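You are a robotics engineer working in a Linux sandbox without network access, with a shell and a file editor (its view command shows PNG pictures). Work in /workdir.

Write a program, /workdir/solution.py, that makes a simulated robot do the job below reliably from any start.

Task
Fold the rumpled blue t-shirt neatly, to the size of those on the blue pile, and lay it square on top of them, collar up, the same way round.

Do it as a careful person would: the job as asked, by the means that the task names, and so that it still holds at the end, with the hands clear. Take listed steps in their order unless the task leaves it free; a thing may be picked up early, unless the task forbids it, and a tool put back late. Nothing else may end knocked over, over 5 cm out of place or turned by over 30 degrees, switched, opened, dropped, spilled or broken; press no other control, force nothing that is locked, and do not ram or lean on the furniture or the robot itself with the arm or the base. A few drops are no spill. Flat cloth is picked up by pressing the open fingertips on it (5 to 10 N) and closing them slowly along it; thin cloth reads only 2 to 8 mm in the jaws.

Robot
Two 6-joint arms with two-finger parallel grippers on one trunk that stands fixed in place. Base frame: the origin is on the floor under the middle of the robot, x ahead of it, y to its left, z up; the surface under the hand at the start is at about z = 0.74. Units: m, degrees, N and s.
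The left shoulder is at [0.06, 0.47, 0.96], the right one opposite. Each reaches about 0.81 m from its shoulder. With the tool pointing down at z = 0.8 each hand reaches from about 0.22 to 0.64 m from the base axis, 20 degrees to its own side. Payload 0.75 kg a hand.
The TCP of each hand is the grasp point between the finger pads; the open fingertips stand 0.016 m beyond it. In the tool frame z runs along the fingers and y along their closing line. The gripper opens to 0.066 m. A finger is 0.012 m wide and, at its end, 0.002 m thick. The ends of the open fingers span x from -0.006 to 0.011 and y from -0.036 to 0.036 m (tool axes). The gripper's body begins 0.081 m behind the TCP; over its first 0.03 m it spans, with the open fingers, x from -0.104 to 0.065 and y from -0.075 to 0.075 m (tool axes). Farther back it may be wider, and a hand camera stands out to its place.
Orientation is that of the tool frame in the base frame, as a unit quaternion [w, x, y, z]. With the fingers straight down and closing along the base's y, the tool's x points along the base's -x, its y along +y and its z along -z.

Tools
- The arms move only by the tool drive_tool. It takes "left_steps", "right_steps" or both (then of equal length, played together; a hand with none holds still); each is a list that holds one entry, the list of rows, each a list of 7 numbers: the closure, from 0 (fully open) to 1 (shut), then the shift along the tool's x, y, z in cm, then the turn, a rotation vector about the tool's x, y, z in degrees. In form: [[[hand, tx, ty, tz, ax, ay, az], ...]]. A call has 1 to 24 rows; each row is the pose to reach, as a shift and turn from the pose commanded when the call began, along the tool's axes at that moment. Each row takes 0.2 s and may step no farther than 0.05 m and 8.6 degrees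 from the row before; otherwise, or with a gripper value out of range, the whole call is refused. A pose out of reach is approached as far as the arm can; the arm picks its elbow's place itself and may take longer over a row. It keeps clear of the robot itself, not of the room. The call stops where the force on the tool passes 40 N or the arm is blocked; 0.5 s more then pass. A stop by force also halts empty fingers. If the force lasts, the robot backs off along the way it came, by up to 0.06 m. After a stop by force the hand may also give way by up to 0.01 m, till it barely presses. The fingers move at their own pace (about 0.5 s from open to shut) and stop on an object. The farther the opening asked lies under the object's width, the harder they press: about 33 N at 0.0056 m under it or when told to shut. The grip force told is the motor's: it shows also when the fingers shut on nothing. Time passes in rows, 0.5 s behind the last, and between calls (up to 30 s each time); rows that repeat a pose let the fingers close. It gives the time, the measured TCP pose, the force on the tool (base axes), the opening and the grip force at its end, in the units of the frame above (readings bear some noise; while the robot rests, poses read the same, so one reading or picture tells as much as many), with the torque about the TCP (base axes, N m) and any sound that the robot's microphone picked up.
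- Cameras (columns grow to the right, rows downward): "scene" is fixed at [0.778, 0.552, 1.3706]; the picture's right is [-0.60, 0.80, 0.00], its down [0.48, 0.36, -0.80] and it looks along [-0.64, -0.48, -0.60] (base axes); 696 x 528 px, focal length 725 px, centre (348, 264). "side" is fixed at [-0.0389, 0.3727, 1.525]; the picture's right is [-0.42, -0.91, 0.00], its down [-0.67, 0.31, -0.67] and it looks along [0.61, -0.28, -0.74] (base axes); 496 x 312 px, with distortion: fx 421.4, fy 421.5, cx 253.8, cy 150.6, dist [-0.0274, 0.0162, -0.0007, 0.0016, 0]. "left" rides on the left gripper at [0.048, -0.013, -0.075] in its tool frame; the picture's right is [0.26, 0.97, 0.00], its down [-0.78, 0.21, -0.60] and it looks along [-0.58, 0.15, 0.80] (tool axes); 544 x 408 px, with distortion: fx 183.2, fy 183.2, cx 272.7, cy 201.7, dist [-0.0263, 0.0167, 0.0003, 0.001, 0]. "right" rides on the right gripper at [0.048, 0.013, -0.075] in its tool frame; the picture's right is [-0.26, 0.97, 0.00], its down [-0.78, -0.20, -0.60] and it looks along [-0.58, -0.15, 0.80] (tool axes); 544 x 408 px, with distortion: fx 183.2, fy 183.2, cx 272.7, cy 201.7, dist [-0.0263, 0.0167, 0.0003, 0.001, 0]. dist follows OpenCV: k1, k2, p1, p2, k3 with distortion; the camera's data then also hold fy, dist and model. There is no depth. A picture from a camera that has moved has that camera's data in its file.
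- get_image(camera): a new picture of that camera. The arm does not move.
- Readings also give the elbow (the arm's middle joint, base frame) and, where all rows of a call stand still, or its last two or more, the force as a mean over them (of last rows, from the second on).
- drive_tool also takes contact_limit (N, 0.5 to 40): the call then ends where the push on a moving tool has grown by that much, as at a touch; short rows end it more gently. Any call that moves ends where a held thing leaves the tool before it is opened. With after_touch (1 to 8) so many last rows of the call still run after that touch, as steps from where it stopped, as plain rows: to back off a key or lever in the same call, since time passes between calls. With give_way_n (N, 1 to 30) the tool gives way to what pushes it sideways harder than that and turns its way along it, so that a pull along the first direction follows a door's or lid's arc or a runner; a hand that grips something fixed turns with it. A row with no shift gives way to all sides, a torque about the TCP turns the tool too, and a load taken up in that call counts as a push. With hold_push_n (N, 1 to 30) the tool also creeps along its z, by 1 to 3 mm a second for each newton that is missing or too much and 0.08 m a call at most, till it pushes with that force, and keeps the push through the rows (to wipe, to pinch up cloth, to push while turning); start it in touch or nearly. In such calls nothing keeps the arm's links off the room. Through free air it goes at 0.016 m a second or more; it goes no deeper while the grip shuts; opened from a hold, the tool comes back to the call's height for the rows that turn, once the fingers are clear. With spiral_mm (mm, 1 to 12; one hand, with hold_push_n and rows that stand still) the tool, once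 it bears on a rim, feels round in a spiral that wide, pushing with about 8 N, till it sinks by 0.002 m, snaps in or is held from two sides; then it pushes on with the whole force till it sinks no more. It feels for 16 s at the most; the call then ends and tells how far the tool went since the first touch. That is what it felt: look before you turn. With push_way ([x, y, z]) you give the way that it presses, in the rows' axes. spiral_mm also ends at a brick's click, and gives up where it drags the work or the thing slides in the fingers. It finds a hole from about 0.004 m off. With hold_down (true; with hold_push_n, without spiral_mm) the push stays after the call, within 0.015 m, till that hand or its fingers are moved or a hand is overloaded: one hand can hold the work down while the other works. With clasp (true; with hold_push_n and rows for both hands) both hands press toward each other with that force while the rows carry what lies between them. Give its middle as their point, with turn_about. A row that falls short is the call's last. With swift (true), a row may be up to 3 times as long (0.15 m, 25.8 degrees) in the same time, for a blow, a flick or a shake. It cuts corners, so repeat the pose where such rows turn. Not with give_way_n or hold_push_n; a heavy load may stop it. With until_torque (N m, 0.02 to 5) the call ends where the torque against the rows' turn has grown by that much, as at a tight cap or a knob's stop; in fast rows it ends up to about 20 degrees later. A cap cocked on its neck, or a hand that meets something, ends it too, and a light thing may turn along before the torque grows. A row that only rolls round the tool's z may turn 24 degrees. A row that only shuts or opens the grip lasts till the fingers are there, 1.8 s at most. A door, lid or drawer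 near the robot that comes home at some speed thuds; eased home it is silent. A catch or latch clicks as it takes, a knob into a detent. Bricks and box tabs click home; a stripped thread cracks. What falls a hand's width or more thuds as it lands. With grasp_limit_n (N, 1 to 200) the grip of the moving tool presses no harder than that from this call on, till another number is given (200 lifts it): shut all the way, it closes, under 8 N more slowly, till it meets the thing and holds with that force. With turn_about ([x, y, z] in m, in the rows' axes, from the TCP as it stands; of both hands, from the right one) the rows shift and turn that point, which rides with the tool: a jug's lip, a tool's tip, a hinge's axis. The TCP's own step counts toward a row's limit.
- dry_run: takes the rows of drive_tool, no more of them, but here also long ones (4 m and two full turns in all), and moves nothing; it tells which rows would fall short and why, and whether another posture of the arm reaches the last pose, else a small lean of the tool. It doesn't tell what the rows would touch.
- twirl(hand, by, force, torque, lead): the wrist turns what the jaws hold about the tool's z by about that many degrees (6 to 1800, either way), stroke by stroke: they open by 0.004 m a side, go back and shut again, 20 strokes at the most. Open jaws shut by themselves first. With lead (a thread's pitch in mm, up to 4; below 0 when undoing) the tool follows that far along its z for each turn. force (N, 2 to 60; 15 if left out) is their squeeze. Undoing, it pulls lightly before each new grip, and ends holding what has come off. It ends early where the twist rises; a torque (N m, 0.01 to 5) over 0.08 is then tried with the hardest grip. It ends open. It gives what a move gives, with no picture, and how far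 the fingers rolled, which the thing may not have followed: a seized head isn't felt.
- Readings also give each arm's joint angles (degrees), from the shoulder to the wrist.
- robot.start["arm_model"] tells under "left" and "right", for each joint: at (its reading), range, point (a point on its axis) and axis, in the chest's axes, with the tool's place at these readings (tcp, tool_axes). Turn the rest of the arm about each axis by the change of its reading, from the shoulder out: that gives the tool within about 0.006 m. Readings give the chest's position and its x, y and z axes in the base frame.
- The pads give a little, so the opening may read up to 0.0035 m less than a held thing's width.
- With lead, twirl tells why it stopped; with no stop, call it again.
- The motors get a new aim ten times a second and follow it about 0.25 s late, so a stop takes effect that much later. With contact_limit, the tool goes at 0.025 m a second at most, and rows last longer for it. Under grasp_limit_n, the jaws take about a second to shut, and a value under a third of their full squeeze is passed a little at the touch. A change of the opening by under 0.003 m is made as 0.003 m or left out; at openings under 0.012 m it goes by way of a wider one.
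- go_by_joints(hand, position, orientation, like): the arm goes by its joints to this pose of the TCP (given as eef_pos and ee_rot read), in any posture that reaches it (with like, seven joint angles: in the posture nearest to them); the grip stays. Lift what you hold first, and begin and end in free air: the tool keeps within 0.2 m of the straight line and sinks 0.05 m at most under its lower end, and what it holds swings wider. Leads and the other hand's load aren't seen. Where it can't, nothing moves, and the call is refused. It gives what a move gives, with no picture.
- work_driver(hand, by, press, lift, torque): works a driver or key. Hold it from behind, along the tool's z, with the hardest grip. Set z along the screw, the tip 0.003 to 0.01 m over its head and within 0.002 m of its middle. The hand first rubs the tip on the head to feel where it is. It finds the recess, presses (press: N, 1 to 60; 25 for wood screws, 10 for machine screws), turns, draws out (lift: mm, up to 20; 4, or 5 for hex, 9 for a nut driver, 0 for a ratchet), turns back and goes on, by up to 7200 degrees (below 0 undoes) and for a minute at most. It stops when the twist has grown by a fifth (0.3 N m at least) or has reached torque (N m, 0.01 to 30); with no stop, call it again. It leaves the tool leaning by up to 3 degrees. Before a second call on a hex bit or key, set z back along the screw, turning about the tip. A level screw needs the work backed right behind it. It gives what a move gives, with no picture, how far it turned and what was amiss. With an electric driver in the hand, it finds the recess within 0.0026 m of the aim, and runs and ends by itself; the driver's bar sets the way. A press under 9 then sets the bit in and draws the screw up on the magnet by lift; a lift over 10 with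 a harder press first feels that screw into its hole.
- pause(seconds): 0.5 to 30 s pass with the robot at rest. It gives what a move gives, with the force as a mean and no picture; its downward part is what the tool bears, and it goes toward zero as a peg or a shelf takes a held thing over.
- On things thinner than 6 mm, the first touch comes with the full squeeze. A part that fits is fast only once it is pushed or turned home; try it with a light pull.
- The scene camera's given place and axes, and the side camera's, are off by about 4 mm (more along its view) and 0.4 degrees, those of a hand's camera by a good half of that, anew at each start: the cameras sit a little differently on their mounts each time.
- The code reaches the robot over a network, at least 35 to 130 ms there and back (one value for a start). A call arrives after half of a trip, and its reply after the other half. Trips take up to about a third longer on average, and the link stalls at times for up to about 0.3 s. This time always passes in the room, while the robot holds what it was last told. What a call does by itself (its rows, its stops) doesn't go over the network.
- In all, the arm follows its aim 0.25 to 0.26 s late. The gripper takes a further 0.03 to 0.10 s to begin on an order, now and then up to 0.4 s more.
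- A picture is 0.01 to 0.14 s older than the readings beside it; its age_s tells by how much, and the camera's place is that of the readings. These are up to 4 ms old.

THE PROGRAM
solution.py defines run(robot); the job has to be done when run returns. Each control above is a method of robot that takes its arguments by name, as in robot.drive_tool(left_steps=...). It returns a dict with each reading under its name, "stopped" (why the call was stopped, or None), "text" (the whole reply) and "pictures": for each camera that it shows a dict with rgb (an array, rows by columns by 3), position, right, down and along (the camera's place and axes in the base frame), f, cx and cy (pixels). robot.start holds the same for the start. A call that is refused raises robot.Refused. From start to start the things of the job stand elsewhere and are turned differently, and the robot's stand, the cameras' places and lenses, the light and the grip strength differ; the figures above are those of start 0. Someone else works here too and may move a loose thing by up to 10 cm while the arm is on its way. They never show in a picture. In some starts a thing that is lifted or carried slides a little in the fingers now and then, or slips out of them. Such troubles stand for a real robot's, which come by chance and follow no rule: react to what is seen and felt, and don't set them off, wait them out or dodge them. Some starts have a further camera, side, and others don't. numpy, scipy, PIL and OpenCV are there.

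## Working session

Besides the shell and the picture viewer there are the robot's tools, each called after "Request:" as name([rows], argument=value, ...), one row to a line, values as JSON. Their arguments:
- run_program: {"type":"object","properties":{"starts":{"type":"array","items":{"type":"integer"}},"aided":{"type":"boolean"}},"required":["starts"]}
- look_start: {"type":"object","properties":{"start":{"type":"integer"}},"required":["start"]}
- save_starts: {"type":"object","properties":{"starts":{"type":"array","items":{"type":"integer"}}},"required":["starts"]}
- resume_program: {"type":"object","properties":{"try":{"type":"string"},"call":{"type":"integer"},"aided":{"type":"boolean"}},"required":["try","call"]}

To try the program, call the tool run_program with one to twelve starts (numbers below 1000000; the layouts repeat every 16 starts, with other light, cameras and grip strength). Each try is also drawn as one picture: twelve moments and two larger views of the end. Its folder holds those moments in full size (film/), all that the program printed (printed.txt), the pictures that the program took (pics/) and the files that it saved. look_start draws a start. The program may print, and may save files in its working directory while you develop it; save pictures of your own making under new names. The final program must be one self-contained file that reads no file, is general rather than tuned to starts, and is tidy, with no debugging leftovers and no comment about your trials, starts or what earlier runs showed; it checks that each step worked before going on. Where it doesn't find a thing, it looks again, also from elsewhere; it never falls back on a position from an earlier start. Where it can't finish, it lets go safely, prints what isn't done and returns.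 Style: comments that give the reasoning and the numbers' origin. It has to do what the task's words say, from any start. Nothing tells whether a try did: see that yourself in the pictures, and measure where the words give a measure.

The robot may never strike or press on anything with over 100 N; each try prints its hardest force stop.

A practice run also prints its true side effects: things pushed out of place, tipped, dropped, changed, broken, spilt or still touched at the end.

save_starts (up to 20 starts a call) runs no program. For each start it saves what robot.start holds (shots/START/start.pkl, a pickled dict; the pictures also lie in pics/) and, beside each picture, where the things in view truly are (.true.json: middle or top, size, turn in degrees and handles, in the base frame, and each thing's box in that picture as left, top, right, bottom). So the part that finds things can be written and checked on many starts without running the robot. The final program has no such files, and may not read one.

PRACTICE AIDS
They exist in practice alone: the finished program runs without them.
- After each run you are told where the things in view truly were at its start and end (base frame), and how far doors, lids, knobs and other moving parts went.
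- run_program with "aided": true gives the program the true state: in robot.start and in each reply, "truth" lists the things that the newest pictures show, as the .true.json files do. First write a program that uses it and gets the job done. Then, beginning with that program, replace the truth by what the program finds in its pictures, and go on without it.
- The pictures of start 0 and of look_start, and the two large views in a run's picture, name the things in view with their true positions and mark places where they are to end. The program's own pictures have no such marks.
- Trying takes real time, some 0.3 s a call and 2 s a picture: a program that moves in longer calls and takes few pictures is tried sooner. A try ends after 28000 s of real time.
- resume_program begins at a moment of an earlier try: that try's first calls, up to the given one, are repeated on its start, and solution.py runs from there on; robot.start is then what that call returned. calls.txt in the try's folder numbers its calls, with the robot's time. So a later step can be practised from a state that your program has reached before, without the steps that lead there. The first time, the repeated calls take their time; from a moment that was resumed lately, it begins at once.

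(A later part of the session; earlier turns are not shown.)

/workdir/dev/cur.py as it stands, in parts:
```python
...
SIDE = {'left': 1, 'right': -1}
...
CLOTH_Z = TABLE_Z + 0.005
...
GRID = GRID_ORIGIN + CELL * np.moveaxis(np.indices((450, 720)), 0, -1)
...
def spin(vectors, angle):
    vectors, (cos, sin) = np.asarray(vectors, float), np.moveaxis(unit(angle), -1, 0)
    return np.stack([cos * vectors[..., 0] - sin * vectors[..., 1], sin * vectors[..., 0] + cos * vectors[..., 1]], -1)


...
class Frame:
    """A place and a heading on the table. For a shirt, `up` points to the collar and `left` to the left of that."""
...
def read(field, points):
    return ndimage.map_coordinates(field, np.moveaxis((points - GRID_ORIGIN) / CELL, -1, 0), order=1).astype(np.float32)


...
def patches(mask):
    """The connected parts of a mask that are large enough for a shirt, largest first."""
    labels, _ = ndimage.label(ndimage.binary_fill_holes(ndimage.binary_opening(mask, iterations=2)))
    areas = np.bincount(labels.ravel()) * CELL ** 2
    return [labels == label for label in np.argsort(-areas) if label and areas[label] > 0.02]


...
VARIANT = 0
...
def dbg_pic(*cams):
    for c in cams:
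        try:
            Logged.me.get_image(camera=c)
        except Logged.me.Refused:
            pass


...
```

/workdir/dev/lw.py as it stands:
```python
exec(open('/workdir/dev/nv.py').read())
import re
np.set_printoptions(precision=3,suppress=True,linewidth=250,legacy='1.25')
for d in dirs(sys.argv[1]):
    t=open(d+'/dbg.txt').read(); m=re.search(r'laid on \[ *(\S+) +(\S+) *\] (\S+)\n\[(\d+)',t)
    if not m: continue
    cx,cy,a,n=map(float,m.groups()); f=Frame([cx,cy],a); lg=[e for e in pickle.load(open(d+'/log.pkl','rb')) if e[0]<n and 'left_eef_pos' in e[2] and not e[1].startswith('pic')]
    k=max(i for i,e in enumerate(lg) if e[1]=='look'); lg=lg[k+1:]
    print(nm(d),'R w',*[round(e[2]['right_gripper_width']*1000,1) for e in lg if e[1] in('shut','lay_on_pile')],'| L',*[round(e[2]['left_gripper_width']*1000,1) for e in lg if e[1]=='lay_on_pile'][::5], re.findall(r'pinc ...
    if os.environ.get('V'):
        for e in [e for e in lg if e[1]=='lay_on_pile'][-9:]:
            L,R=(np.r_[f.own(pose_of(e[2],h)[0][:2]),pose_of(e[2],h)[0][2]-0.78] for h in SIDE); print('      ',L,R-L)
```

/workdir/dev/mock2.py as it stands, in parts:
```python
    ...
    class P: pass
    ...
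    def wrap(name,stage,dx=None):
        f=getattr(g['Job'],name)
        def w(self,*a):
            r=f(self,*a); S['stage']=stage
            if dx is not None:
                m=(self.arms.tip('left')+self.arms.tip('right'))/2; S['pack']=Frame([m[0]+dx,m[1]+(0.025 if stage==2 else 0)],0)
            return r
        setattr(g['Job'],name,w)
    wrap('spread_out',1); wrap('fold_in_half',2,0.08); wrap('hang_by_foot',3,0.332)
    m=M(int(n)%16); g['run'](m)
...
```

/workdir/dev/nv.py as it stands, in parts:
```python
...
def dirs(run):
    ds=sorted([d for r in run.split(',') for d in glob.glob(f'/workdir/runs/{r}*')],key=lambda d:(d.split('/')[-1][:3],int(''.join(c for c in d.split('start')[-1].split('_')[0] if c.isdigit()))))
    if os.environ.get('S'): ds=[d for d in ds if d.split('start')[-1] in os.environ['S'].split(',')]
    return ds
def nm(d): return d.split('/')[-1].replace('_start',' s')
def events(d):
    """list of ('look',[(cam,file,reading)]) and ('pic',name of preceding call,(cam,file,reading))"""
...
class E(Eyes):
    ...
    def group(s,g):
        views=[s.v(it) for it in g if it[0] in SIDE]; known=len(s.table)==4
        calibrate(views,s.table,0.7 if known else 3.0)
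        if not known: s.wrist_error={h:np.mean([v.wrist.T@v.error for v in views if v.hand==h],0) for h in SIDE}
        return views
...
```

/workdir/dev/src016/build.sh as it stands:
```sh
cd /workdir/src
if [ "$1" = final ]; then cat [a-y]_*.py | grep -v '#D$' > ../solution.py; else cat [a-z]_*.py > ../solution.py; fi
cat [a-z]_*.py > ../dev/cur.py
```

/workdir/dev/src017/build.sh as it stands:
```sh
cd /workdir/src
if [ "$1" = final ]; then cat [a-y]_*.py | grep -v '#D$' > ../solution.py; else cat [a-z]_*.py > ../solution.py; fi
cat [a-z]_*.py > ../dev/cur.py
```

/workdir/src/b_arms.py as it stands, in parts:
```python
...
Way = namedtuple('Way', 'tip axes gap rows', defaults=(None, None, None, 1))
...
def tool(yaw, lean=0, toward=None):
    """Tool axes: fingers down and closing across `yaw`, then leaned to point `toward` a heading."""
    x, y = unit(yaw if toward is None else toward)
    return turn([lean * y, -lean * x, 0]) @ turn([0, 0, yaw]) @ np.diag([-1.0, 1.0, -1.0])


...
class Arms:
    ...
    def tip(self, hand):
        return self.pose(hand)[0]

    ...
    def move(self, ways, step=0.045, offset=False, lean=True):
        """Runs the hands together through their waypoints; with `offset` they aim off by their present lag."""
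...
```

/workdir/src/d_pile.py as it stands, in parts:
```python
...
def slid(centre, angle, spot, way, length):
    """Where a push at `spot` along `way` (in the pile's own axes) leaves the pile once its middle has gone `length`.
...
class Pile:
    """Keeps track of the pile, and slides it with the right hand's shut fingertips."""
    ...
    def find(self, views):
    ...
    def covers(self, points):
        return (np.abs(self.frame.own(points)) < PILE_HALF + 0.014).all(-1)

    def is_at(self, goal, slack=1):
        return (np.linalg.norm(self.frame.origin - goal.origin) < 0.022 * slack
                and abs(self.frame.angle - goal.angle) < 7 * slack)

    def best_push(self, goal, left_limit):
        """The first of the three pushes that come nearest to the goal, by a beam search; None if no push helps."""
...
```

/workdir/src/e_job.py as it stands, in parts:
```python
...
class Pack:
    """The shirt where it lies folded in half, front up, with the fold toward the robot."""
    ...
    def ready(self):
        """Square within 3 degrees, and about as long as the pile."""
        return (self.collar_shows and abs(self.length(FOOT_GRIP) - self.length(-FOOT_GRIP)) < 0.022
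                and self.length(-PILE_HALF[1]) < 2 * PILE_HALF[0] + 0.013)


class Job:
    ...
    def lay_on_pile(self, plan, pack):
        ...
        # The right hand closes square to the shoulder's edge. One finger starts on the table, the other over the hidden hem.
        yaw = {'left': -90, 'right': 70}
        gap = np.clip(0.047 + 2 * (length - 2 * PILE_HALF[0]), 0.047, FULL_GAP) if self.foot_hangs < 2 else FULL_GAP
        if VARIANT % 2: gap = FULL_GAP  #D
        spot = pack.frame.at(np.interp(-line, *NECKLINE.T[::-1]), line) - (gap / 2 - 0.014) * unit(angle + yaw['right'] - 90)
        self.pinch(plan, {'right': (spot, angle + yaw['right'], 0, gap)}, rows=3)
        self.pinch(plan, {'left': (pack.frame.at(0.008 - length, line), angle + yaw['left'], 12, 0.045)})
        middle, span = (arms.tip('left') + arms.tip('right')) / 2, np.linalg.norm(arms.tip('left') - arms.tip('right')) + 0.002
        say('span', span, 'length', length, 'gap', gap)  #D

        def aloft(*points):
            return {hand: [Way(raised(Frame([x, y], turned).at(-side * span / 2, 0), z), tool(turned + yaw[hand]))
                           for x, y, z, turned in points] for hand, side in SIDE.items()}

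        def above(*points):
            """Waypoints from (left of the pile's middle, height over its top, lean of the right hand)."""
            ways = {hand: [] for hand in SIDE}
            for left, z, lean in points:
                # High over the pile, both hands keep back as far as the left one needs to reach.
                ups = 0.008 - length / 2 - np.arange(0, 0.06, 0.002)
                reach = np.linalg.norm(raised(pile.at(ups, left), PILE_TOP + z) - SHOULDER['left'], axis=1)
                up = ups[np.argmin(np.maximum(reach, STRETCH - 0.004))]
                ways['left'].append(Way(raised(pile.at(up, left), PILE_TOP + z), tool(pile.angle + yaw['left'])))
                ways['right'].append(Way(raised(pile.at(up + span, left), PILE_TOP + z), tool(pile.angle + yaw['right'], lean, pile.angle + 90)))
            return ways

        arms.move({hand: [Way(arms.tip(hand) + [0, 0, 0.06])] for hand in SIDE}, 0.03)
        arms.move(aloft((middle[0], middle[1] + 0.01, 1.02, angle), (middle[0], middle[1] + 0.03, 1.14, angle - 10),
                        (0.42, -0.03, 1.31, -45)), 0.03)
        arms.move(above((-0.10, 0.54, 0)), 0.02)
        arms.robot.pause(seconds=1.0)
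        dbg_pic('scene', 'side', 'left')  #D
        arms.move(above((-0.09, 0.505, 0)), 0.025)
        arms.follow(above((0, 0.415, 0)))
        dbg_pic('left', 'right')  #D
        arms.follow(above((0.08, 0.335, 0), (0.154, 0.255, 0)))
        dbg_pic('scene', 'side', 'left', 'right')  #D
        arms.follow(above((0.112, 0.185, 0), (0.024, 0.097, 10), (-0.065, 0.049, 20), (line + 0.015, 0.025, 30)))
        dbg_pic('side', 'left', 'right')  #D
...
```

```bash
cd /workdir; python - <<'E'
p='dev/mock2.py'; s=open(p).read()
s=s.replace("S['pack']=Frame([m[0]+dx,m[1]+(0.025 if stage==2 else 0)],0)","d_=self.arms.tip('left')-self.arms.tip('right'); a_=g['heading'](d_)-90; S['pack']=Frame(m[:2]+dx*g['unit'](a_)+[0,0.025 if stage==2 else 0],a_)")
s=s.replace("wrap('hang_by_foot',3,0.332)","wrap('hang_by_foot',3,0.348)")
open(p,'w').write(s)
E
V=1 python dev/mock2.py 0 14 2>&1 | cut -c1-190 | grep -v "^pile\|^push" ; grep -A2 -E "^\[[0-9]+ (hang_by_foot|lay_on_pile|shut)" /tmp/mock/dbg.txt | grep -E "^\[|^    [lr]" | cut -c1-50 | paste - - - | tail -32
cat > dev/psim.py <<'E'
exec(open('/workdir/dev/nv.py').read())
rng=np.random.default_rng(0)
class Ey: table={(1,-1):-0.5}
for home,edge,ymin in (((0.46,-0.29),0.24,-0.5),((0.46,-0.346),0.24,-0.55),((0.508,-0.347),0.285,-0.55),((0.505,-0.295),0.285,-0.5)):
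  for rep in range(3):
    Ey.table={(1,-1):ymin}; P=Pile(None,Ey); P.frame=Frame(home,1); out=[]
    for goal,lim in ((Frame([0.35+0.4*edge,-0.305],-79),-0.08 if edge<0.26 else -0.126),(Frame(home,1),np.inf)):
        n=0; mx=0
        while n<9 and not P.is_at(goal):
            p=P.best_push(goal,lim)
            if not p: break
            c,a=slid(P.frame.origin,P.frame.angle,p[0],p[1],p[2]+rng.normal(0,0.005)); mx=max(mx,abs(a-P.frame.angle)); P.frame=Frame(c+rng.normal(0,0.005,2),a+rng.normal(0,2.5)); n+=1
        out.append((n,round(mx),(P.frame.origin-goal.origin).round(3),round(P.frame.angle-goal.angle)))
    print(home,out)
E
python dev/psim.py
```

```text
The shirt lies folded on the pile.
0 t 244.8
variant 7
pack foot [0.293 0.209] 4.0 0.4208081 front [0.567 0.146] -10.0 0.07756102 collar [0.556 0.123] -3.0 0.6222893 axis 4.0 False [0.36, 0.303, 0.234, 0.357, 0.353] print 0
marks 0.046 [0.497 0.478] [ 0.361 -0.038] 0.533
pinch left [0.495 0.472] shift [0. 0.] agree 1.0
pinch right [ 0.361 -0.038] shift [0. 0.] agree 1.0
neckline [ 0.547 -0.064] -86.0 0.7911174
pinch left [ 0.307 -0.003] shift [0. 0.] agree 1.0
half: fold 0.29 hem 0.589 upper 0.266 y {'right': -0.030637962495620008, 'left': 0.49436203750437996} out 0.235
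pack foot [0.283 0.274] -3.5 0.9909474 front [0.642 0.252] -3.5 0.9532256 collar [0.617 0.274] 4.5 0.09288419 axis -3.5 False [0.354, 0.355, 0.355, 0.355, 0.354] print [-
pack foot [0.283 0.274] -3.5 0.9909474 front [0.642 0.252] -3.5 0.9532256 collar [0.617 0.274] 4.5 0.09288419 axis -3.5 False [0.354, 0.355, 0.355, 0.355, 0.354] print [-
foot {'left': 0.008, 'right': 0.008} {'left': array([0.304, 0.483]), 'right': array([0.278, 0.063])}
pinch left [0.304 0.483] shift [0. 0.] agree 1.0
pinch right [0.278 0.063] shift [0. 0.] agree 1.0
pack foot [0.362 0.247] -25.0 0.990737 front [0.691 0.094] -25.0 0.96020013 collar [0.691 0.094] -25.0 0.9796012 axis -25.0 True [0.361, 0.361, 0.361, 0.36, 0.361] print
pinch right [ 0.59  -0.003] shift [0. 0.] agree 1.0
pinch left [0.313 0.119] shift [0. 0.] agree 1.0
span 0.305 length 0.36 gap 0.066
laid on [ 0.452 -0.309] -78.724
stack [0. 0.] 0.0 0.9376404 overhang 0.002
stack [ 0. -0.] 0.0 0.9386161 overhang 0.002
The shirt lies folded on the pile.
14 t 246.2
variant 5
pack foot [0.384 0.154] 3.5 0.41019604 front [0.657 0.089] -10.5 0.07756102 collar [0.645 0.07 ] -3.5 0.61997956 axis 3.5 False [0.356, 0.301, 0.23, 0.357, 0.355] print 0
marks -1.14 [0.592 0.42 ] [ 0.451 -0.098] 0.536
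pinch left [0.59  0.414] shift [0. 0.] agree 1.0
pinch right [ 0.451 -0.098] shift [0. 0.] agree 1.0
neckline [ 0.542 -0.061] -90.0 0.8139837
pinch left [0.307 0.017] shift [0. 0.] agree 1.0
half: fold 0.321 hem 0.62 upper 0.266 y {'right': -0.07023364697422263, 'left': 0.45476635302577734} out 0.235
pack foot [0.314 0.235] -3.5 0.9944018 front [0.673 0.211] -3.5 0.92627376 collar [0.646 0.192] -11.5 0.0834753 axis -3.5 False [0.353, 0.354, 0.354, 0.354, 0.354] print
pack foot [0.314 0.235] -3.5 0.9944018 front [0.673 0.211] -3.5 0.92627376 collar [0.646 0.192] -11.5 0.0834753 axis -3.5 False [0.353, 0.354, 0.354, 0.354, 0.354] print
foot {'left': 0.008, 'right': 0.008} {'left': array([0.336, 0.444]), 'right': array([0.31 , 0.025])}
pinch left [0.336 0.444] shift [0. 0.] agree 1.0
pinch right [0.31  0.025] shift [0. 0.] agree 1.0
pack foot [0.372 0.234] -25.0 0.9912914 front [0.699 0.079] -25.5 0.9504265 collar [0.702 0.08 ] -25.0 0.9769414 axis -25.003 True [0.364, 0.363, 0.363, 0.363, 0.363] pri
pinch right [ 0.602 -0.017] shift [0. 0.] agree 1.0
pinch left [0.323 0.106] shift [0. 0.] agree 1.0
span 0.307 length 0.363 gap 0.066
laid on [ 0.467 -0.306] -80.007
stack [-0.  0.] 0.5 0.9346478 overhang 0.002
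stack [0. 0.] 0.0 0.9261257 overhang 0.002
[9 shut t=10.6 real=2]  	    l [0.59  0.414 0.745] off [0. 0. 0.] F[-0.  1.	    r [ 0.451 -0.098  0.745] off [ 0. -0.  0.] F[ 
[25 shut t=39.4 real=2]  	    l [0.307 0.017 0.745] off [0. 0. 0.] F[-0.  1.	[68 shut t=122.6 real=4]  
    l [0.336 0.444 0.745] off [-0. -0. -0.] F[-0. 	    r [0.31  0.025 0.745] off [ 0.  0. -0.] F[ 0. 	[69 hang_by_foot t=123.8 real=4]  
    l [0.336 0.444 0.819] off [-0. -0. 14.] F[-0. 	    r [0.31  0.025 0.819] off [ 0.  0. 14.] F[ 0. 	[70 hang_by_foot t=125.8 real=4] go_by_joints 
    l [0.336 0.444 0.805] off [0. 0. 0.] F[-0.  1.	    r [0.31  0.025 0.819] off [ 0.  0. 14.] F[ 0. 	[71 hang_by_foot t=127.8 real=4] go_by_joints 
    l [0.336 0.444 0.805] off [0. 0. 0.] F[-0.  1.	    r [0.31  0.025 0.805] off [0. 0. 0.] F[ 0.  1.	[72 hang_by_foot t=132.6 real=5]  
    l [0.788 0.275 1.17 ] off [-0. -0. -0.] F[-0. 	    r [ 0.608 -0.111  1.17 ] off [ 0. -0.  0.] F[ 	[74 hang_by_foot t=134.0 real=5]  
    l [0.788 0.275 1.11 ] off [-0. -0. -0.] F[-0. 	    r [ 0.608 -0.111  1.11 ] off [ 0. -0.  0.] F[ 	[75 hang_by_foot t=135.2 real=5]  
    l [0.738 0.299 1.065] off [-0. -0. -0.] F[-0. 	    r [ 0.558 -0.087  1.065] off [ 0. -0.  0.] F[ 	[76 hang_by_foot t=137.4 real=5]  
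    l [0.611 0.358 0.925] off [-0. -0.  0.] F[-0. 	    r [ 0.431 -0.028  0.925] off [ 0. -0.  0.] F[ 	[77 hang_by_foot t=139.6 real=5]  
    l [0.489 0.415 0.79 ] off [-0.  0.  0.] F[-0. 	    r [0.309 0.029 0.79 ] off [-0.  0.  0.] F[ 0. 	[78 hang_by_foot t=140.6 real=5]  
    l [0.475 0.421 0.76 ] off [-0.  0.  0.] F[-0. 	    r [0.295 0.035 0.76 ] off [-0.  0.  0.] F[ 0. 	[87 shut t=154.4 real=5]  
    r [ 0.602 -0.017  0.745] off [ 0. -0.  0.] F[ 	[88 pinch t=157.6 real=5]  	[93 shut t=162.4 real=5]  
    l [0.323 0.106 0.745] off [-0.  0.  0.] F[-0. 	[94 lay_on_pile t=163.6 real=5]  	    l [0.323 0.106 0.819] off [-0.  0. 14.] F[-0. 
    r [ 0.602 -0.017  0.819] off [ 0. -0. 14.] F[ 	[95 lay_on_pile t=165.6 real=5] go_by_joints 	    l [0.323 0.106 0.805] off [ 0.  0. -0.] F[-0. 
    r [ 0.602 -0.017  0.819] off [ 0. -0. 14.] F[ 	[96 lay_on_pile t=167.6 real=5] go_by_joints 	    l [0.323 0.106 0.805] off [ 0.  0. -0.] F[-0. 
    r [ 0.602 -0.017  0.805] off [ 0. -0.  0.] F[ 	[97 lay_on_pile t=172.4 real=5]  	    l [0.312 0.078 1.31 ] off [-0.  0. -0.] F[-0. 
    r [ 0.528 -0.138  1.31 ] off [ 0. -0.  0.] F[ 	[98 lay_on_pile t=176.6 real=5]  	    l [ 0.338 -0.153  1.32 ] off [ 0.  0. -0.] F[-
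    r [ 0.392 -0.455  1.32 ] off [ 0. -0.  0.] F[ 	[99 lay_on_pile t=177.6 real=5] pause 	    l [ 0.338 -0.153  1.32 ] off [ 0.  0. -0.] F[-
    r [ 0.392 -0.455  1.32 ] off [ 0. -0.  0.] F[ 	[103 lay_on_pile t=178.6 real=5]  	    l [ 0.348 -0.151  1.285] off [ 0.  0. -0.] F[-
    r [ 0.401 -0.453  1.285] off [ 0. -0.  0.] F[ 	[104 lay_on_pile t=180.4 real=5]  	    l [ 0.437 -0.135  1.195] off [-0.  0. -0.] F[-
    r [ 0.49  -0.438  1.195] off [ 0. -0.  0.] F[ 	[107 lay_on_pile t=182.0 real=5]  	    l [ 0.516 -0.121  1.115] off [-0.  0. -0.] F[-
    r [ 0.569 -0.424  1.115] off [ 0. -0.  0.] F[ 	[108 lay_on_pile t=183.6 real=5]  	    l [ 0.589 -0.109  1.035] off [-0.  0. -0.] F[-
    r [ 0.642 -0.411  1.035] off [ 0. -0.  0.] F[ 	[113 lay_on_pile t=185.0 real=5]  	    l [ 0.547 -0.116  0.965] off [-0.  0. -0.] F[-
    r [ 0.6   -0.418  0.965] off [ 0. -0.  0.] F[ 	[114 lay_on_pile t=186.6 real=5]  	    l [ 0.461 -0.131  0.877] off [-0.  0. -0.] F[-
    r [ 0.514 -0.433  0.877] off [ 0. -0.  0.] F[ 	[115 lay_on_pile t=188.2 real=5]  	    l [ 0.373 -0.147  0.829] off [-0.  0. -0.] F[-
    r [ 0.426 -0.449  0.829] off [ 0. -0.  0.] F[ 	[116 lay_on_pile t=189.4 real=5]  	    l [ 0.317 -0.156  0.805] off [-0.  0. -0.] F[-
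    r [ 0.37  -0.459  0.805] off [ 0. -0.  0.] F[ 	[121 lay_on_pile t=196.4 real=5]  	    l [0.36 0.33 1.13] off [-0. -0. -0.] F[-0.  1.
[122 look t=198.6 real=5]  		
(0.46, -0.29) [(3, 34, array([ 0.001, -0.007]), 4), (3, 31, array([0.006, 0.02 ]), 2)]
(0.46, -0.29) [(4, 29, array([-0.001,  0.005]), 4), (3, 36, array([0.001, 0.013]), -3)]
(0.46, -0.29) [(4, 32, array([-0.006,  0.009]), 3), (3, 33, array([-0.001,  0.001]), 3)]
(0.46, -0.346) [(4, 28, array([0.003, 0.006]), 5), (3, 33, array([-0.002,  0.007]), 3)]
(0.46, -0.346) [(4, 31, array([0.002, 0.009]), -3), (4, 31, array([ 0.013, -0.014]), 4)]
(0.46, -0.346) [(4, 28, array([ 0.005, -0.002]), -3), (3, 39, array([-0.002,  0.018]), -6)]
(0.508, -0.347) [(5, 28, array([-0.001, -0.005]), 4), (2, 37, array([-0.01 , -0.011]), -2)]
(0.508, -0.347) [(3, 33, array([-0.007, -0.001]), -2), (2, 34, array([0.001, 0.001]), -7)]
(0.508, -0.347) [(3, 31, array([-0.008,  0.003]), 5), (5, 38, array([-0.004,  0.011]), 7)]
(0.505, -0.295) [(4, 34, array([-0.001, -0.015]), 4), (3, 35, array([-0.006,  0.013]), -6)]
(0.505, -0.295) [(6, 24, array([ 0.001, -0.011]), 3), (3, 36, array([-0.006, -0.001]), 0)]
(0.505, -0.295) [(6, 21, array([-0.001, -0.001]), -3), (5, 36, array([-0.01 ,  0.008]), 1)]
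```

```bash
cd /workdir; cat > dev/t6.py <<'E'
exec(open('/workdir/dev/nv.py').read())
np.set_printoptions(precision=3,suppress=True,linewidth=220,legacy='1.25')
def say(*a): S.append(a)
for d in dirs(sys.argv[1]):
    L=[g for k,g in events(d) if k=='look' and len(g)>=4 and {'left','right'}<={x[0] for x in g}]; e=E(); print(nm(d))
    for i,g in enumerate(L):
        S=[]; V=e.group(g); P=Pile(None,e)
        try: P.find(V)
        except Setback: continue
        plan=e.plan(V,CLOTH_Z); plan.cloth[P.covers(GRID)]=0
        for ang in (0,-25) if i else (0,):
            if ang:
                f=Frame([0.29,-0.05],0); pts=f.origin+spin(GRID-f.origin-[0,0.06],-ang); plan.cloth=read(plan.cloth+1,pts)-1; plan.print=read(plan.print+1,pts)-1
            m=patches(plan.cloth>0)
            if m:
                t=time.time(); k=Pack(plan,m[0]); a=S[-1]; print('   ',i,ang,'foot',a[1],a[2],round(a[3],2),'axis',round(k.frame.angle,1),k.found,k.collar_shows,k.ready(),a[-3],round(time.time()-t,1))
E
S=304,308,314,316 python dev/t6.py 017
```

```text
017 s304
    0 0 foot [0.29  0.209] 4.5 0.41 axis 4.5 False False False [0.357, 0.3, 0.226, 0.356, 0.353] 0.2
    1 0 foot [0.303 0.27 ] 2.5 0.9 axis 2.5 True False False [0.356, 0.356, 0.349, 0.355, 0.358] 0.3
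    1 -25 foot [0.436 0.296] -22.5 0.9 axis -22.5 True False False [0.355, 0.356, 0.348, 0.354, 0.358] 0.2
    2 0 foot [0.302 0.272] 2.5 0.9 axis 2.5 True False False [0.355, 0.354, 0.348, 0.354, 0.358] 0.3
    2 -25 foot [0.437 0.297] -22.5 0.9 axis -22.5 True False False [0.356, 0.354, 0.348, 0.353, 0.358] 0.2
    3 0 foot [0.29  0.162] -0.5 0.91 axis -2.5 True True True [0.371, 0.372, 0.369, 0.36, 0.359] 0.3
    3 -25 foot [0.38 0.2 ] -25.5 0.9 axis -27.2 True True True [0.369, 0.371, 0.368, 0.359, 0.359] 0.2
017 s308
    0 0 foot [0.36  0.117] 18.0 0.39 axis 18.0 False False False [0.362, 0.305, 0.243, 0.361, 0.354] 0.2
    1 0 foot [0.298 0.274] 0.0 0.89 axis 0.0 True False False [0.35, 0.354, 0.356, 0.354, 0.35] 0.2
    1 -25 foot [0.433 0.3  ] -25.0 0.89 axis -25.0 True False False [0.349, 0.354, 0.356, 0.354, 0.35] 0.2
    2 0 foot [0.297 0.275] -0.5 0.89 axis -0.5 True False False [0.349, 0.354, 0.357, 0.354, 0.349] 0.3
    2 -25 foot [0.433 0.302] -25.5 0.89 axis -25.5 True False False [0.349, 0.354, 0.356, 0.353, 0.349] 0.2
    3 0 foot [0.292 0.191] 1.0 0.82 axis -2.0 True True False [0.384, 0.388, 0.383, 0.374, 0.371] 0.3
    3 -25 foot [0.395 0.227] -24.0 0.81 axis -27.0 True True False [0.383, 0.388, 0.383, 0.374, 0.371] 0.2
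    4 0 foot [0.294 0.146] 1.0 0.85 axis 1.7 True True False [0.366, 0.368, 0.368, 0.372, 0.37] 0.2
    4 -25 foot [0.377 0.186] -24.0 0.85 axis -23.3 True True False [0.366, 0.368, 0.369, 0.373, 0.371] 0.2
017 s314
    0 0 foot [0.395 0.14 ] 6.0 0.39 axis 6.0 False False False [0.361, 0.302, 0.23, 0.359, 0.354] 0.2
    1 0 foot [0.34  0.228] 6.5 0.86 axis 6.5 True False False [0.353, 0.358, 0.354, 0.352, 0.359] 0.2
    1 -25 foot [0.451 0.24 ] -18.5 0.86 axis -18.5 True False False [0.352, 0.357, 0.352, 0.351, 0.357] 0.2
    2 0 foot [0.34  0.227] 6.5 0.86 axis 6.5 True False False [0.353, 0.357, 0.354, 0.35, 0.359] 0.3
    2 -25 foot [0.451 0.241] -18.5 0.86 axis -18.5 True False False [0.352, 0.356, 0.352, 0.35, 0.357] 0.2
    3 0 foot [0.312 0.136] 0.5 0.9 axis -4.1 True True False [0.383, 0.377, 0.367, 0.349, 0.35] 0.2
    3 -25 foot [0.389 0.169] -24.5 0.9 axis -29.1 True True False [0.384, 0.377, 0.367, 0.35, 0.35] 0.2
    4 0 foot [0.337 0.136] -1.5 0.9 axis -2.1 True True True [0.362, 0.36, 0.355, 0.356, 0.357] 0.2
    4 -25 foot [0.411 0.157] -26.5 0.9 axis -27.1 True True True [0.363, 0.36, 0.356, 0.356, 0.358] 0.2
017 s316
    0 0 foot [0.401 0.145] -5.5 0.42 axis -5.5 False False False [0.356, 0.307, 0.232, 0.357, 0.353] 0.2
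    1 0 foot [0.329 0.225] 1.0 0.86 axis 1.0 True False False [0.353, 0.349, 0.355, 0.353, 0.345] 0.2
    1 -25 foot [0.441 0.242] -24.0 0.85 axis -24.0 True False False [0.354, 0.349, 0.355, 0.352, 0.346] 0.2
    2 0 foot [0.33  0.225] 1.0 0.86 axis 1.0 True False False [0.356, 0.352, 0.356, 0.353, 0.346] 0.2
    2 -25 foot [0.441 0.243] -24.0 0.85 axis -24.0 True False False [0.355, 0.351, 0.355, 0.353, 0.344] 0.2
    3 0 foot [0.309 0.131] -1.5 0.9 axis -5.2 True True False [0.368, 0.356, 0.352, 0.341, 0.335] 0.3
    3 -25 foot [0.385 0.166] -26.5 0.89 axis -30.5 True True False [0.371, 0.359, 0.354, 0.342, 0.335] 0.2
    4 0 foot [0.325 0.134] -1.0 0.89 axis 0.3 True True True [0.341, 0.343, 0.344, 0.349, 0.351] 0.2
    4 -25 foot [0.401 0.162] -26.0 0.89 axis -25.3 True True True [0.343, 0.344, 0.345, 0.346, 0.349] 0.2
```

```bash
cd /workdir; python - <<'E'
p='src/e_job.py'; s=open(p).read()
def rep(a,b):
    global s
    assert s.count(a)==1,a
    s=s.replace(a,b)
rep("tool(pile.angle + yaw['right'], lean, pile.angle + 90)))","tool(pile.angle + yaw['right'], lean, pile.angle + (90, 180)[VARIANT // 2 % 2])))")
rep("say('span', span, 'length', length, 'gap', gap)","say('span', span, 'L', length, 'gap', gap, 'v', VARIANT % 4)")
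rep("""        arms.move({hand: [Way(arms.tip(hand) + [0, 0, 0.06])] for hand in SIDE}, 0.03)
""","""        arms.move({hand: [Way(arms.tip(hand) + [0, 0, 0.06])] for hand in SIDE}, 0.03)
        dbg_pic('scene', 'side', 'right')  #D
""")
rep("""(0.42, -0.03, 1.31, -45)), 0.03)
""","""(0.42, -0.03, 1.31, -45)), 0.03)
        dbg_pic('scene', 'side')  #D
""")
open(p,'w').write(s)
E
bash src/build.sh; python dev/mock2.py 0 14 109 | cut -c1-150
```

```text
The shirt lies folded on the pile.
0 t 244.8
The shirt lies folded on the pile.
14 t 246.2
The shirt lies folded on the pile.
109 t 246.0
```

Request:
run_program(starts=[400,401,402,403,404,405,407,409,410,413,414,415], aided=true)

```text
start 400: the program ran to its end; ended at 308 s after 199 calls; force stops 0; side effects: none; picture: runs/018_start400/film.png
truly, at the start (base frame, m): blue t-shirt middle [0.421, 0.17, 0.758], its own corners (two of the hem, then the upper outer ends) [[0.475, 0.498, 0.742], [0.5, 0.479, 0.742], [0.412, -0.069, 0.741], [0.47, -0.061, 0.761]], the middle of its top edge [0.34, 0.13, 0.741], 31% lying open; folded blue t-shirt middle [0.462, -0.291, 0.769], turned -89.0 degrees; folded blue t-shirt middle [0.48, -0.298, 0.749], turned -91.0 degrees
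truly, at the end (base frame, m): blue t-shirt middle [0.409, -0.287, 0.794], its own corners (two of the hem, then the upper outer ends) [[0.514, -0.32, 0.781], [0.573, -0.349, 0.781], [0.473, -0.285, 0.796], [0.442, -0.339, 0.78]], the middle of its top edge [0.59, -0.264, 0.784], 28% lying open; folded blue t-shirt middle [0.46, -0.294, 0.769], turned -88.0 degrees; folded blue t-shirt middle [0.478, -0.294, 0.749], turned -92.0 degrees
Not done with the shirt: it sticks out over the pile

start 401: the program ran to its end; ended at 325 s after 207 calls; force stops 0; side effects: none; picture: runs/018_start401/film.png
truly, at the start (base frame, m): blue t-shirt middle [0.511, 0.127, 0.758], its own corners (two of the hem, then the upper outer ends) [[0.61, 0.444, 0.742], [0.633, 0.422, 0.742], [0.469, -0.108, 0.741], [0.527, -0.109, 0.761]], the middle of its top edge [0.426, 0.099, 0.741], 31% lying open
truly, at the end (base frame, m): blue t-shirt middle [0.481, -0.35, 0.792], its own corners (two of the hem, then the upper outer ends) [[0.543, -0.329, 0.782], [0.633, -0.422, 0.781], [0.562, -0.351, 0.794], [0.516, -0.379, 0.78]], the middle of its top edge [0.661, -0.343, 0.784], 29% lying open; folded blue t-shirt middle [0.52, -0.347, 0.769], turned -91.0 degrees; folded blue t-shirt middle [0.53, -0.359, 0.749], turned -95.0 degrees
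The shirt lies folded on the pile.

start 402: the program ran to its end; ended at 349 s after 231 calls; force stops 0; side effects: none; picture: runs/018_start402/film.png
truly, at the start (base frame, m): blue t-shirt middle [0.435, 0.129, 0.758], its own corners (two of the hem, then the upper outer ends) [[0.487, 0.457, 0.742], [0.513, 0.439, 0.742], [0.427, -0.11, 0.741], [0.485, -0.102, 0.761]], the middle of its top edge [0.354, 0.089, 0.741], 31% lying open; folded blue t-shirt middle [0.462, -0.291, 0.769], turned -89.0 degrees; folded blue t-shirt middle [0.48, -0.298, 0.749], turned -91.0 degrees
truly, at the end (base frame, m): blue t-shirt middle [0.393, -0.306, 0.789], its own corners (two of the hem, then the upper outer ends) [[0.31, -0.439, 0.785], [0.24, -0.248, 0.743], [0.517, -0.258, 0.801], [0.446, -0.33, 0.78]], the middle of its top edge [0.621, -0.307, 0.781], 32% lying open; folded blue t-shirt middle [0.458, -0.3, 0.769], turned -85.0 degrees; folded blue t-shirt middle [0.476, -0.296, 0.749], turned -87.0 degrees
Not done with the shirt: it sticks out over the pile

start 403: the program ran to its end; ended at 326 s after 215 calls; force stops 0; side effects: none; picture: runs/018_start403/film.png
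truly, at the start (base frame, m): blue t-shirt middle [0.518, 0.148, 0.758], its own corners (two of the hem, then the upper outer ends) [[0.508, 0.48, 0.742], [0.536, 0.467, 0.742], [0.555, -0.088, 0.741], [0.61, -0.07, 0.761]], the middle of its top edge [0.446, 0.094, 0.741], 31% lying open; folded blue t-shirt middle [0.462, -0.291, 0.769], turned -89.0 degrees; folded blue t-shirt middle [0.48, -0.298, 0.749], turned -91.0 degrees
truly, at the end (base frame, m): blue t-shirt middle [0.389, -0.282, 0.791], its own corners (two of the hem, then the upper outer ends) [[0.401, -0.335, 0.781], [0.305, -0.271, 0.79], [0.526, -0.275, 0.782], [0.467, -0.338, 0.78]], the middle of its top edge [0.611, -0.27, 0.781], 31% lying open; folded blue t-shirt middle [0.471, -0.3, 0.769], turned -90.0 degrees; folded blue t-shirt middle [0.489, -0.302, 0.749], turned -92.0 degrees
Not done with the shirt: it sticks out over the pile

start 404: the program ran to its end; ended at 370 s after 254 calls; force stops 1, the hardest at 40 N; side effects: none; picture: runs/018_start404/film.png
truly, at the start (base frame, m): blue t-shirt middle [0.484, 0.123, 0.758], its own corners (two of the hem, then the upper outer ends) [[0.448, 0.454, 0.742], [0.477, 0.442, 0.742], [0.54, -0.109, 0.741], [0.593, -0.087, 0.761]], the middle of its top edge [0.417, 0.063, 0.741], 31% lying open; folded blue t-shirt middle [0.462, -0.341, 0.769], turned -89.0 degrees; folded blue t-shirt middle [0.48, -0.348, 0.749], turned -91.0 degrees
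truly, at the end (base frame, m): blue t-shirt middle [0.424, -0.352, 0.79], its own corners (two of the hem, then the upper outer ends) [[0.573, -0.299, 0.781], [0.598, -0.482, 0.782], [0.491, -0.34, 0.783], [0.438, -0.371, 0.78]], the middle of its top edge [0.587, -0.367, 0.786], 29% lying open; folded blue t-shirt middle [0.46, -0.348, 0.769], turned -95.0 degrees; folded blue t-shirt middle [0.482, -0.362, 0.749], turned -98.0 degrees
Setback: stopped in row 12 (right hand): the force on the tool passed its limit at 40 N (the readings are from after the stop); the commanded pose is now the measured one
Not done with the shirt: it lies off the middle; it sticks out over the pile

start 405: the program ran to its end; ended at 332 s after 218 calls; force stops 0; side effects: ws pile was pushed out of place; picture: runs/018_start405/film.png
truly, at the start (base frame, m): blue t-shirt middle [0.469, 0.175, 0.758], its own corners (two of the hem, then the upper outer ends) [[0.458, 0.507, 0.742], [0.487, 0.494, 0.742], [0.507, -0.061, 0.741], [0.562, -0.042, 0.761]], the middle of its top edge [0.397, 0.121, 0.741], 31% lying open; folded blue t-shirt middle [0.462, -0.341, 0.769], turned -89.0 degrees; folded blue t-shirt middle [0.48, -0.348, 0.749], turned -91.0 degrees
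truly, at the end (base frame, m): blue t-shirt middle [0.464, -0.258, 0.791], its own corners (two of the hem, then the upper outer ends) [[0.42, -0.198, 0.781], [0.502, -0.187, 0.784], [0.412, -0.353, 0.783], [0.373, -0.307, 0.78]], the middle of its top edge [0.391, -0.476, 0.781], 33% lying open; folded blue t-shirt middle [0.414, -0.314, 0.769], turned 160.0 degrees; folded blue t-shirt middle [0.416, -0.324, 0.749], turned 164.0 degrees
Setback: the pile is not to be seen
Setback: the pile is not to be seen
Not done with the shirt: its front does not show on top; it sticks out over the pile
Not done: the pile is not back in its place.

start 407: the program ran to its end; ended at 301 s after 208 calls; force stops 0; side effects: none; picture: runs/018_start407/film.png
truly, at the start (base frame, m): blue t-shirt middle [0.508, 0.148, 0.758], its own corners (two of the hem, then the upper outer ends) [[0.533, 0.48, 0.742], [0.559, 0.463, 0.742], [0.52, -0.09, 0.741], [0.577, -0.078, 0.761]], the middle of its top edge [0.431, 0.101, 0.741], 31% lying open; folded blue t-shirt middle [0.462, -0.291, 0.769], turned -89.0 degrees; folded blue t-shirt middle [0.48, -0.298, 0.749], turned -91.0 degrees
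truly, at the end (base frame, m): blue t-shirt middle [0.429, -0.286, 0.795], its own corners (two of the hem, then the upper outer ends) [[0.519, -0.327, 0.781], [0.561, -0.345, 0.781], [0.512, -0.294, 0.795], [0.459, -0.317, 0.78]], the middle of its top edge [0.618, -0.277, 0.781], 28% lying open; folded blue t-shirt middle [0.471, -0.288, 0.769], turned -90.0 degrees; folded blue t-shirt middle [0.49, -0.287, 0.749], turned -92.0 degrees
The shirt lies folded on the pile.

start 409: the program ran to its end; ended at 349 s after 233 calls; force stops 0; side effects: none; picture: runs/018_start409/film.png
truly, at the start (base frame, m): blue t-shirt middle [0.49, 0.09, 0.758], its own corners (two of the hem, then the upper outer ends) [[0.564, 0.414, 0.742], [0.588, 0.394, 0.742], [0.467, -0.148, 0.741], [0.524, -0.144, 0.761]], the middle of its top edge [0.407, 0.055, 0.741], 31% lying open; folded blue t-shirt middle [0.462, -0.341, 0.769], turned -89.0 degrees; folded blue t-shirt middle [0.48, -0.348, 0.749], turned -91.0 degrees
truly, at the end (base frame, m): blue t-shirt middle [0.432, -0.355, 0.792], its own corners (two of the hem, then the upper outer ends) [[0.533, -0.386, 0.781], [0.578, -0.439, 0.781], [0.491, -0.337, 0.795], [0.485, -0.381, 0.781]], the middle of its top edge [0.615, -0.336, 0.784], 30% lying open; folded blue t-shirt middle [0.464, -0.345, 0.769], turned -87.0 degrees; folded blue t-shirt middle [0.474, -0.349, 0.749], turned -91.0 degrees
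Setback: the right hand does not reach its place
Setback: the right hand does not reach its place
The shirt lies folded on the pile.

start 410: the program ran to its end; ended at 306 s after 207 calls; force stops 0; side effects: none; picture: runs/018_start410/film.png
truly, at the start (base frame, m): blue t-shirt middle [0.526, 0.106, 0.758], its own corners (two of the hem, then the upper outer ends) [[0.571, 0.436, 0.742], [0.597, 0.417, 0.742], [0.524, -0.133, 0.741], [0.581, -0.124, 0.761]], the middle of its top edge [0.446, 0.064, 0.741], 31% lying open; folded blue t-shirt middle [0.512, -0.341, 0.769], turned -89.0 degrees; folded blue t-shirt middle [0.53, -0.348, 0.749], turned -91.0 degrees
truly, at the end (base frame, m): blue t-shirt middle [0.479, -0.337, 0.793], its own corners (two of the hem, then the upper outer ends) [[0.597, -0.332, 0.781], [0.613, -0.375, 0.781], [0.545, -0.298, 0.79], [0.503, -0.376, 0.78]], the middle of its top edge [0.663, -0.349, 0.784], 28% lying open; folded blue t-shirt middle [0.521, -0.342, 0.769], turned -91.0 degrees; folded blue t-shirt middle [0.533, -0.347, 0.749], turned -93.0 degrees
Not done with the shirt: it sticks out over the pile

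start 413: the program ran to its end; ended at 421 s after 284 calls; force stops 0; side effects: none; picture: runs/018_start413/film.png
truly, at the start (base frame, m): blue t-shirt middle [0.513, 0.12, 0.758], its own corners (two of the hem, then the upper outer ends) [[0.514, 0.453, 0.742], [0.542, 0.438, 0.742], [0.542, -0.117, 0.741], [0.598, -0.101, 0.761]], the middle of its top edge [0.44, 0.068, 0.741], 31% lying open; folded blue t-shirt middle [0.512, -0.341, 0.769], turned -89.0 degrees; folded blue t-shirt middle [0.53, -0.348, 0.749], turned -91.0 degrees
truly, at the end (base frame, m): blue t-shirt middle [0.482, -0.356, 0.792], its own corners (two of the hem, then the upper outer ends) [[0.626, -0.301, 0.781], [0.633, -0.426, 0.781], [0.519, -0.318, 0.797], [0.475, -0.393, 0.78]], the middle of its top edge [0.639, -0.343, 0.786], 28% lying open; folded blue t-shirt middle [0.518, -0.348, 0.769], turned -86.0 degrees; folded blue t-shirt middle [0.528, -0.344, 0.749], turned -88.0 degrees
Setback: the right hand does not reach its place
Setback: the right hand does not reach its place
Setback: the right hand does not reach its place
Setback: the right hand does not reach its place
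Not done with the shirt: it lies off the middle

start 414: the program ran to its end; ended at 339 s after 229 calls; force stops 1, the hardest at 40 N; side effects: none; picture: runs/018_start414/film.png
truly, at the start (base frame, m): blue t-shirt middle [0.515, 0.119, 0.758], its own corners (two of the hem, then the upper outer ends) [[0.574, 0.446, 0.742], [0.599, 0.427, 0.742], [0.502, -0.119, 0.741], [0.56, -0.113, 0.761]], the middle of its top edge [0.434, 0.081, 0.741], 31% lying open; folded blue t-shirt middle [0.512, -0.341, 0.769], turned -89.0 degrees; folded blue t-shirt middle [0.53, -0.348, 0.749], turned -91.0 degrees
truly, at the end (base frame, m): blue t-shirt middle [0.45, -0.327, 0.788], its own corners (two of the hem, then the upper outer ends) [[0.431, -0.404, 0.781], [0.325, -0.264, 0.755], [0.565, -0.321, 0.79], [0.528, -0.389, 0.78]], the middle of its top edge [0.681, -0.327, 0.781], 33% lying open; folded blue t-shirt middle [0.536, -0.337, 0.769], turned -87.0 degrees; folded blue t-shirt middle [0.549, -0.341, 0.749], turned -91.0 degrees
Setback: stopped in row 12 (right hand): the force on the tool passed its limit at 40 N (the readings are from after the stop); the commanded pose is now the measured one
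Not done with the shirt: it sticks out over the pile

start 415: the program ran to its end; ended at 318 s after 207 calls; force stops 0; side effects: none; picture: runs/018_start415/film.png
truly, at the start (base frame, m): blue t-shirt middle [0.491, 0.186, 0.758], its own corners (two of the hem, then the upper outer ends) [[0.477, 0.518, 0.742], [0.505, 0.505, 0.742], [0.531, -0.049, 0.741], [0.586, -0.031, 0.761]], the middle of its top edge [0.42, 0.131, 0.741], 31% lying open; folded blue t-shirt middle [0.462, -0.291, 0.769], turned -89.0 degrees; folded blue t-shirt middle [0.48, -0.298, 0.749], turned -91.0 degrees
truly, at the end (base frame, m): blue t-shirt middle [0.424, -0.302, 0.794], its own corners (two of the hem, then the upper outer ends) [[0.543, -0.326, 0.781], [0.532, -0.347, 0.791], [0.484, -0.296, 0.8], [0.461, -0.339, 0.78]], the middle of its top edge [0.611, -0.28, 0.783], 29% lying open; folded blue t-shirt middle [0.462, -0.294, 0.769], turned -86.0 degrees; folded blue t-shirt middle [0.479, -0.29, 0.749], turned -89.0 degrees
The shirt lies folded on the pile.
```

```bash
cd /workdir; python dev/stk.py 018 4; O=dev/v2.png P=1 python dev/stk.py 018 3; python dev/lw.py 018
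```

```text
018 s400 0.292 L 0.349 gap 0.047 v 0 | pile [ 0.437 -0.303] -77 true-mine [ 0.005 -0.002] -0.5 | neck [0.13  0.025] corners [-0.174 -0.136] [ 0.125 -0.126] [0.112 0.144] [-0.206  0.129] 0.824
018 s401 0.294 L 0.357 gap 0.053 v 2 | pile [ 0.455 -0.323] -75 true-mine [-0.002  0.003] -0.1 | neck [ 0.144 -0.   ] corners [-0.172 -0.143] [ 0.124 -0.169] [0.133 0.121] [-0.19   0.133] 0.829
018 s402 0.302 L 0.366 gap 0.066 v 3 | pile [ 0.434 -0.307] -76 true-mine [ 0.003 -0.002] 0.0 | neck [ 0.159 -0.023] corners [-0.208 -0.167] [ 0.132 -0.154] [0.135 0.108] [-0.265  0.092] 0.829
018 s403 0.288 L 0.357 gap 0.052 v 2 | pile [ 0.443 -0.31 ] -76 true-mine [-0.001  0.   ] -1.0 | neck [0.14  0.025] corners [-0.174 -0.143] [ 0.129 -0.152] [0.122 0.144] [-0.256  0.12 ] 0.836
018 s404 0.268 L 0.353 gap 0.066 v 0 | pile [ 0.447 -0.311] -70 true-mine [ 0.003 -0.   ] 0.3 | neck [ 0.129 -0.012] corners [-0.18  -0.131] [ 0.143 -0.152] [0.129 0.131] [-0.205  0.138] 0.823
018 s405 0.284 L 0.352 gap 0.066 v 1 | pile [ 0.437 -0.309] -80 true-mine [ 0.001 -0.   ] -0.3 | neck [0.156 0.008] corners [-0.186 -0.137] [ 0.123 -0.155] [0.139 0.143] [-0.258  0.14 ] 0.838
018 s407 0.278 L 0.349 gap 0.066 v 3 | pile [ 0.452 -0.292] -77 true-mine [ 0.005 -0.001] -0.5 | neck [0.147 0.002] corners [-0.169 -0.13 ] [ 0.108 -0.154] [0.153 0.112] [-0.187  0.144] 0.834
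018 s409 0.296 L 0.35 gap 0.047 v 0 | pile [ 0.448 -0.3  ] -75 true-mine [0.002 0.004] -0.1 | neck [ 0.151 -0.   ] corners [-0.177 -0.143] [ 0.131 -0.156] [0.136 0.135] [-0.187  0.129] 0.831
018 s410 0.309 L 0.361 gap 0.062 v 0 | pile [ 0.473 -0.316] -72 true-mine [0.001 0.006] -0.5 | neck [ 0.14  -0.013] corners [-0.178 -0.139] [ 0.135 -0.149] [0.126 0.109] [-0.181  0.141] 0.832
018 s413 0.281 L 0.354 gap 0.066 v 0 | pile [ 0.45  -0.311] -85 true-mine [ 0.001 -0.001] 0.1 | neck [ 0.119 -0.005] corners [-0.171 -0.141] [ 0.11  -0.153] [0.137 0.099] [-0.188  0.141] 0.823
018 s414 0.284 L 0.35 gap 0.066 v 1 | pile [ 0.457 -0.301] -78 true-mine [0.003 0.006] -0.7 | neck [ 0.145 -0.006] corners [-0.19  -0.132] [ 0.11  -0.161] [0.13 0.13] [-0.243  0.135] 0.832
018 s415 0.296 L 0.35 gap 0.047 v 2 | pile [ 0.436 -0.298] -74 true-mine [0.003 0.004] -0.6 | neck [0.151 0.004] corners [-0.181 -0.134] [ 0.127 -0.15 ] [0.129 0.128] [-0.177  0.136] 0.829
018 s400 R w 4.4 4.4 4.2 4.1 4.1 4.1 4.1 4.1 4.1 4.1 4.1 4.1 4.1 4.1 4.1 4.1 | L 4.6 4.4 4.2 [ 0.006 -0.   ] [ 0.006 -0.006]
018 s401 R w 3.6 3.6 3.6 3.6 3.6 3.6 3.6 3.6 3.6 3.6 3.6 3.6 3.6 3.6 3.6 3.6 | L 4.8 3.4 3.1 [-0.004 -0.002] [ 0.004 -0.   ]
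018 s402 R w 3.0 3.0 3.0 3.0 3.0 3.0 3.0 3.0 3.0 3.0 3.0 3.0 3.0 3.0 3.0 3.0 | L 2.2 2.2 2.1 [ 0.006 -0.   ] [ 0.008 -0.004]
018 s403 R w 2.1 2.1 2.1 2.1 2.1 2.1 2.1 2.1 2.1 2.1 2.1 2.1 2.1 2.1 2.1 2.1 | L 3.3 3.3 3.0 [-0.004 -0.004] [ 0.01  -0.004]
018 s404 R w 6.2 6.2 6.0 6.0 6.0 4.7 4.7 4.7 4.7 4.7 4.7 4.7 4.7 4.7 4.7 4.7 | L 3.9 3.6 3.6 [-0.008  0.004] [ 0.012 -0.004]
018 s405 R w 4.4 4.4 3.1 3.1 3.1 2.7 2.7 2.7 2.7 2.7 2.7 2.7 2.7 2.7 2.7 2.7 2.7 | L 4.8 4.8 3.4 [-0.002 -0.   ] [-0.    -0.006]
018 s407 R w 5.6 5.5 5.0 5.0 5.0 5.0 4.8 4.8 4.8 4.8 4.8 4.8 4.8 4.8 4.8 4.8 | L 1.9 1.8 1.8 [-0.     0.006] [ 0.004 -0.002]
018 s409 R w 3.4 3.4 3.4 3.4 3.4 3.4 3.4 3.4 3.4 3.4 3.4 3.4 3.4 3.4 3.4 3.4 | L 5.1 4.8 4.8 [-0.004 -0.   ] [-0.002 -0.   ]
018 s410 R w 3.5 3.5 3.5 3.5 3.5 3.5 3.2 3.2 3.2 3.5 3.5 3.5 3.2 3.5 3.5 3.5 | L 3.2 2.9 2.9 [ 0.018 -0.012] [ 0.016 -0.006]
018 s413 R w 4.4 4.4 4.4 4.4 4.4 4.4 4.4 4.4 4.4 4.4 4.4 4.4 4.4 4.4 4.4 4.4 4.4 | L 4.4 4.4 4.4 [-0.004  0.004] [ 0.004 -0.002]
018 s414 R w 3.8 3.8 3.6 3.6 3.6 3.5 3.6 3.6 3.6 3.6 3.6 3.6 3.6 3.6 3.5 3.5 3.5 | L 5.0 4.9 3.1 [ 0.004 -0.002] [ 0.008 -0.   ]
018 s415 R w 3.3 3.3 3.3 3.3 3.3 3.3 3.1 3.1 3.1 3.1 3.1 3.1 3.1 3.3 3.3 3.1 | L 4.2 4.2 3.7 [-0.     0.006] [-0.002 -0.002]
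```

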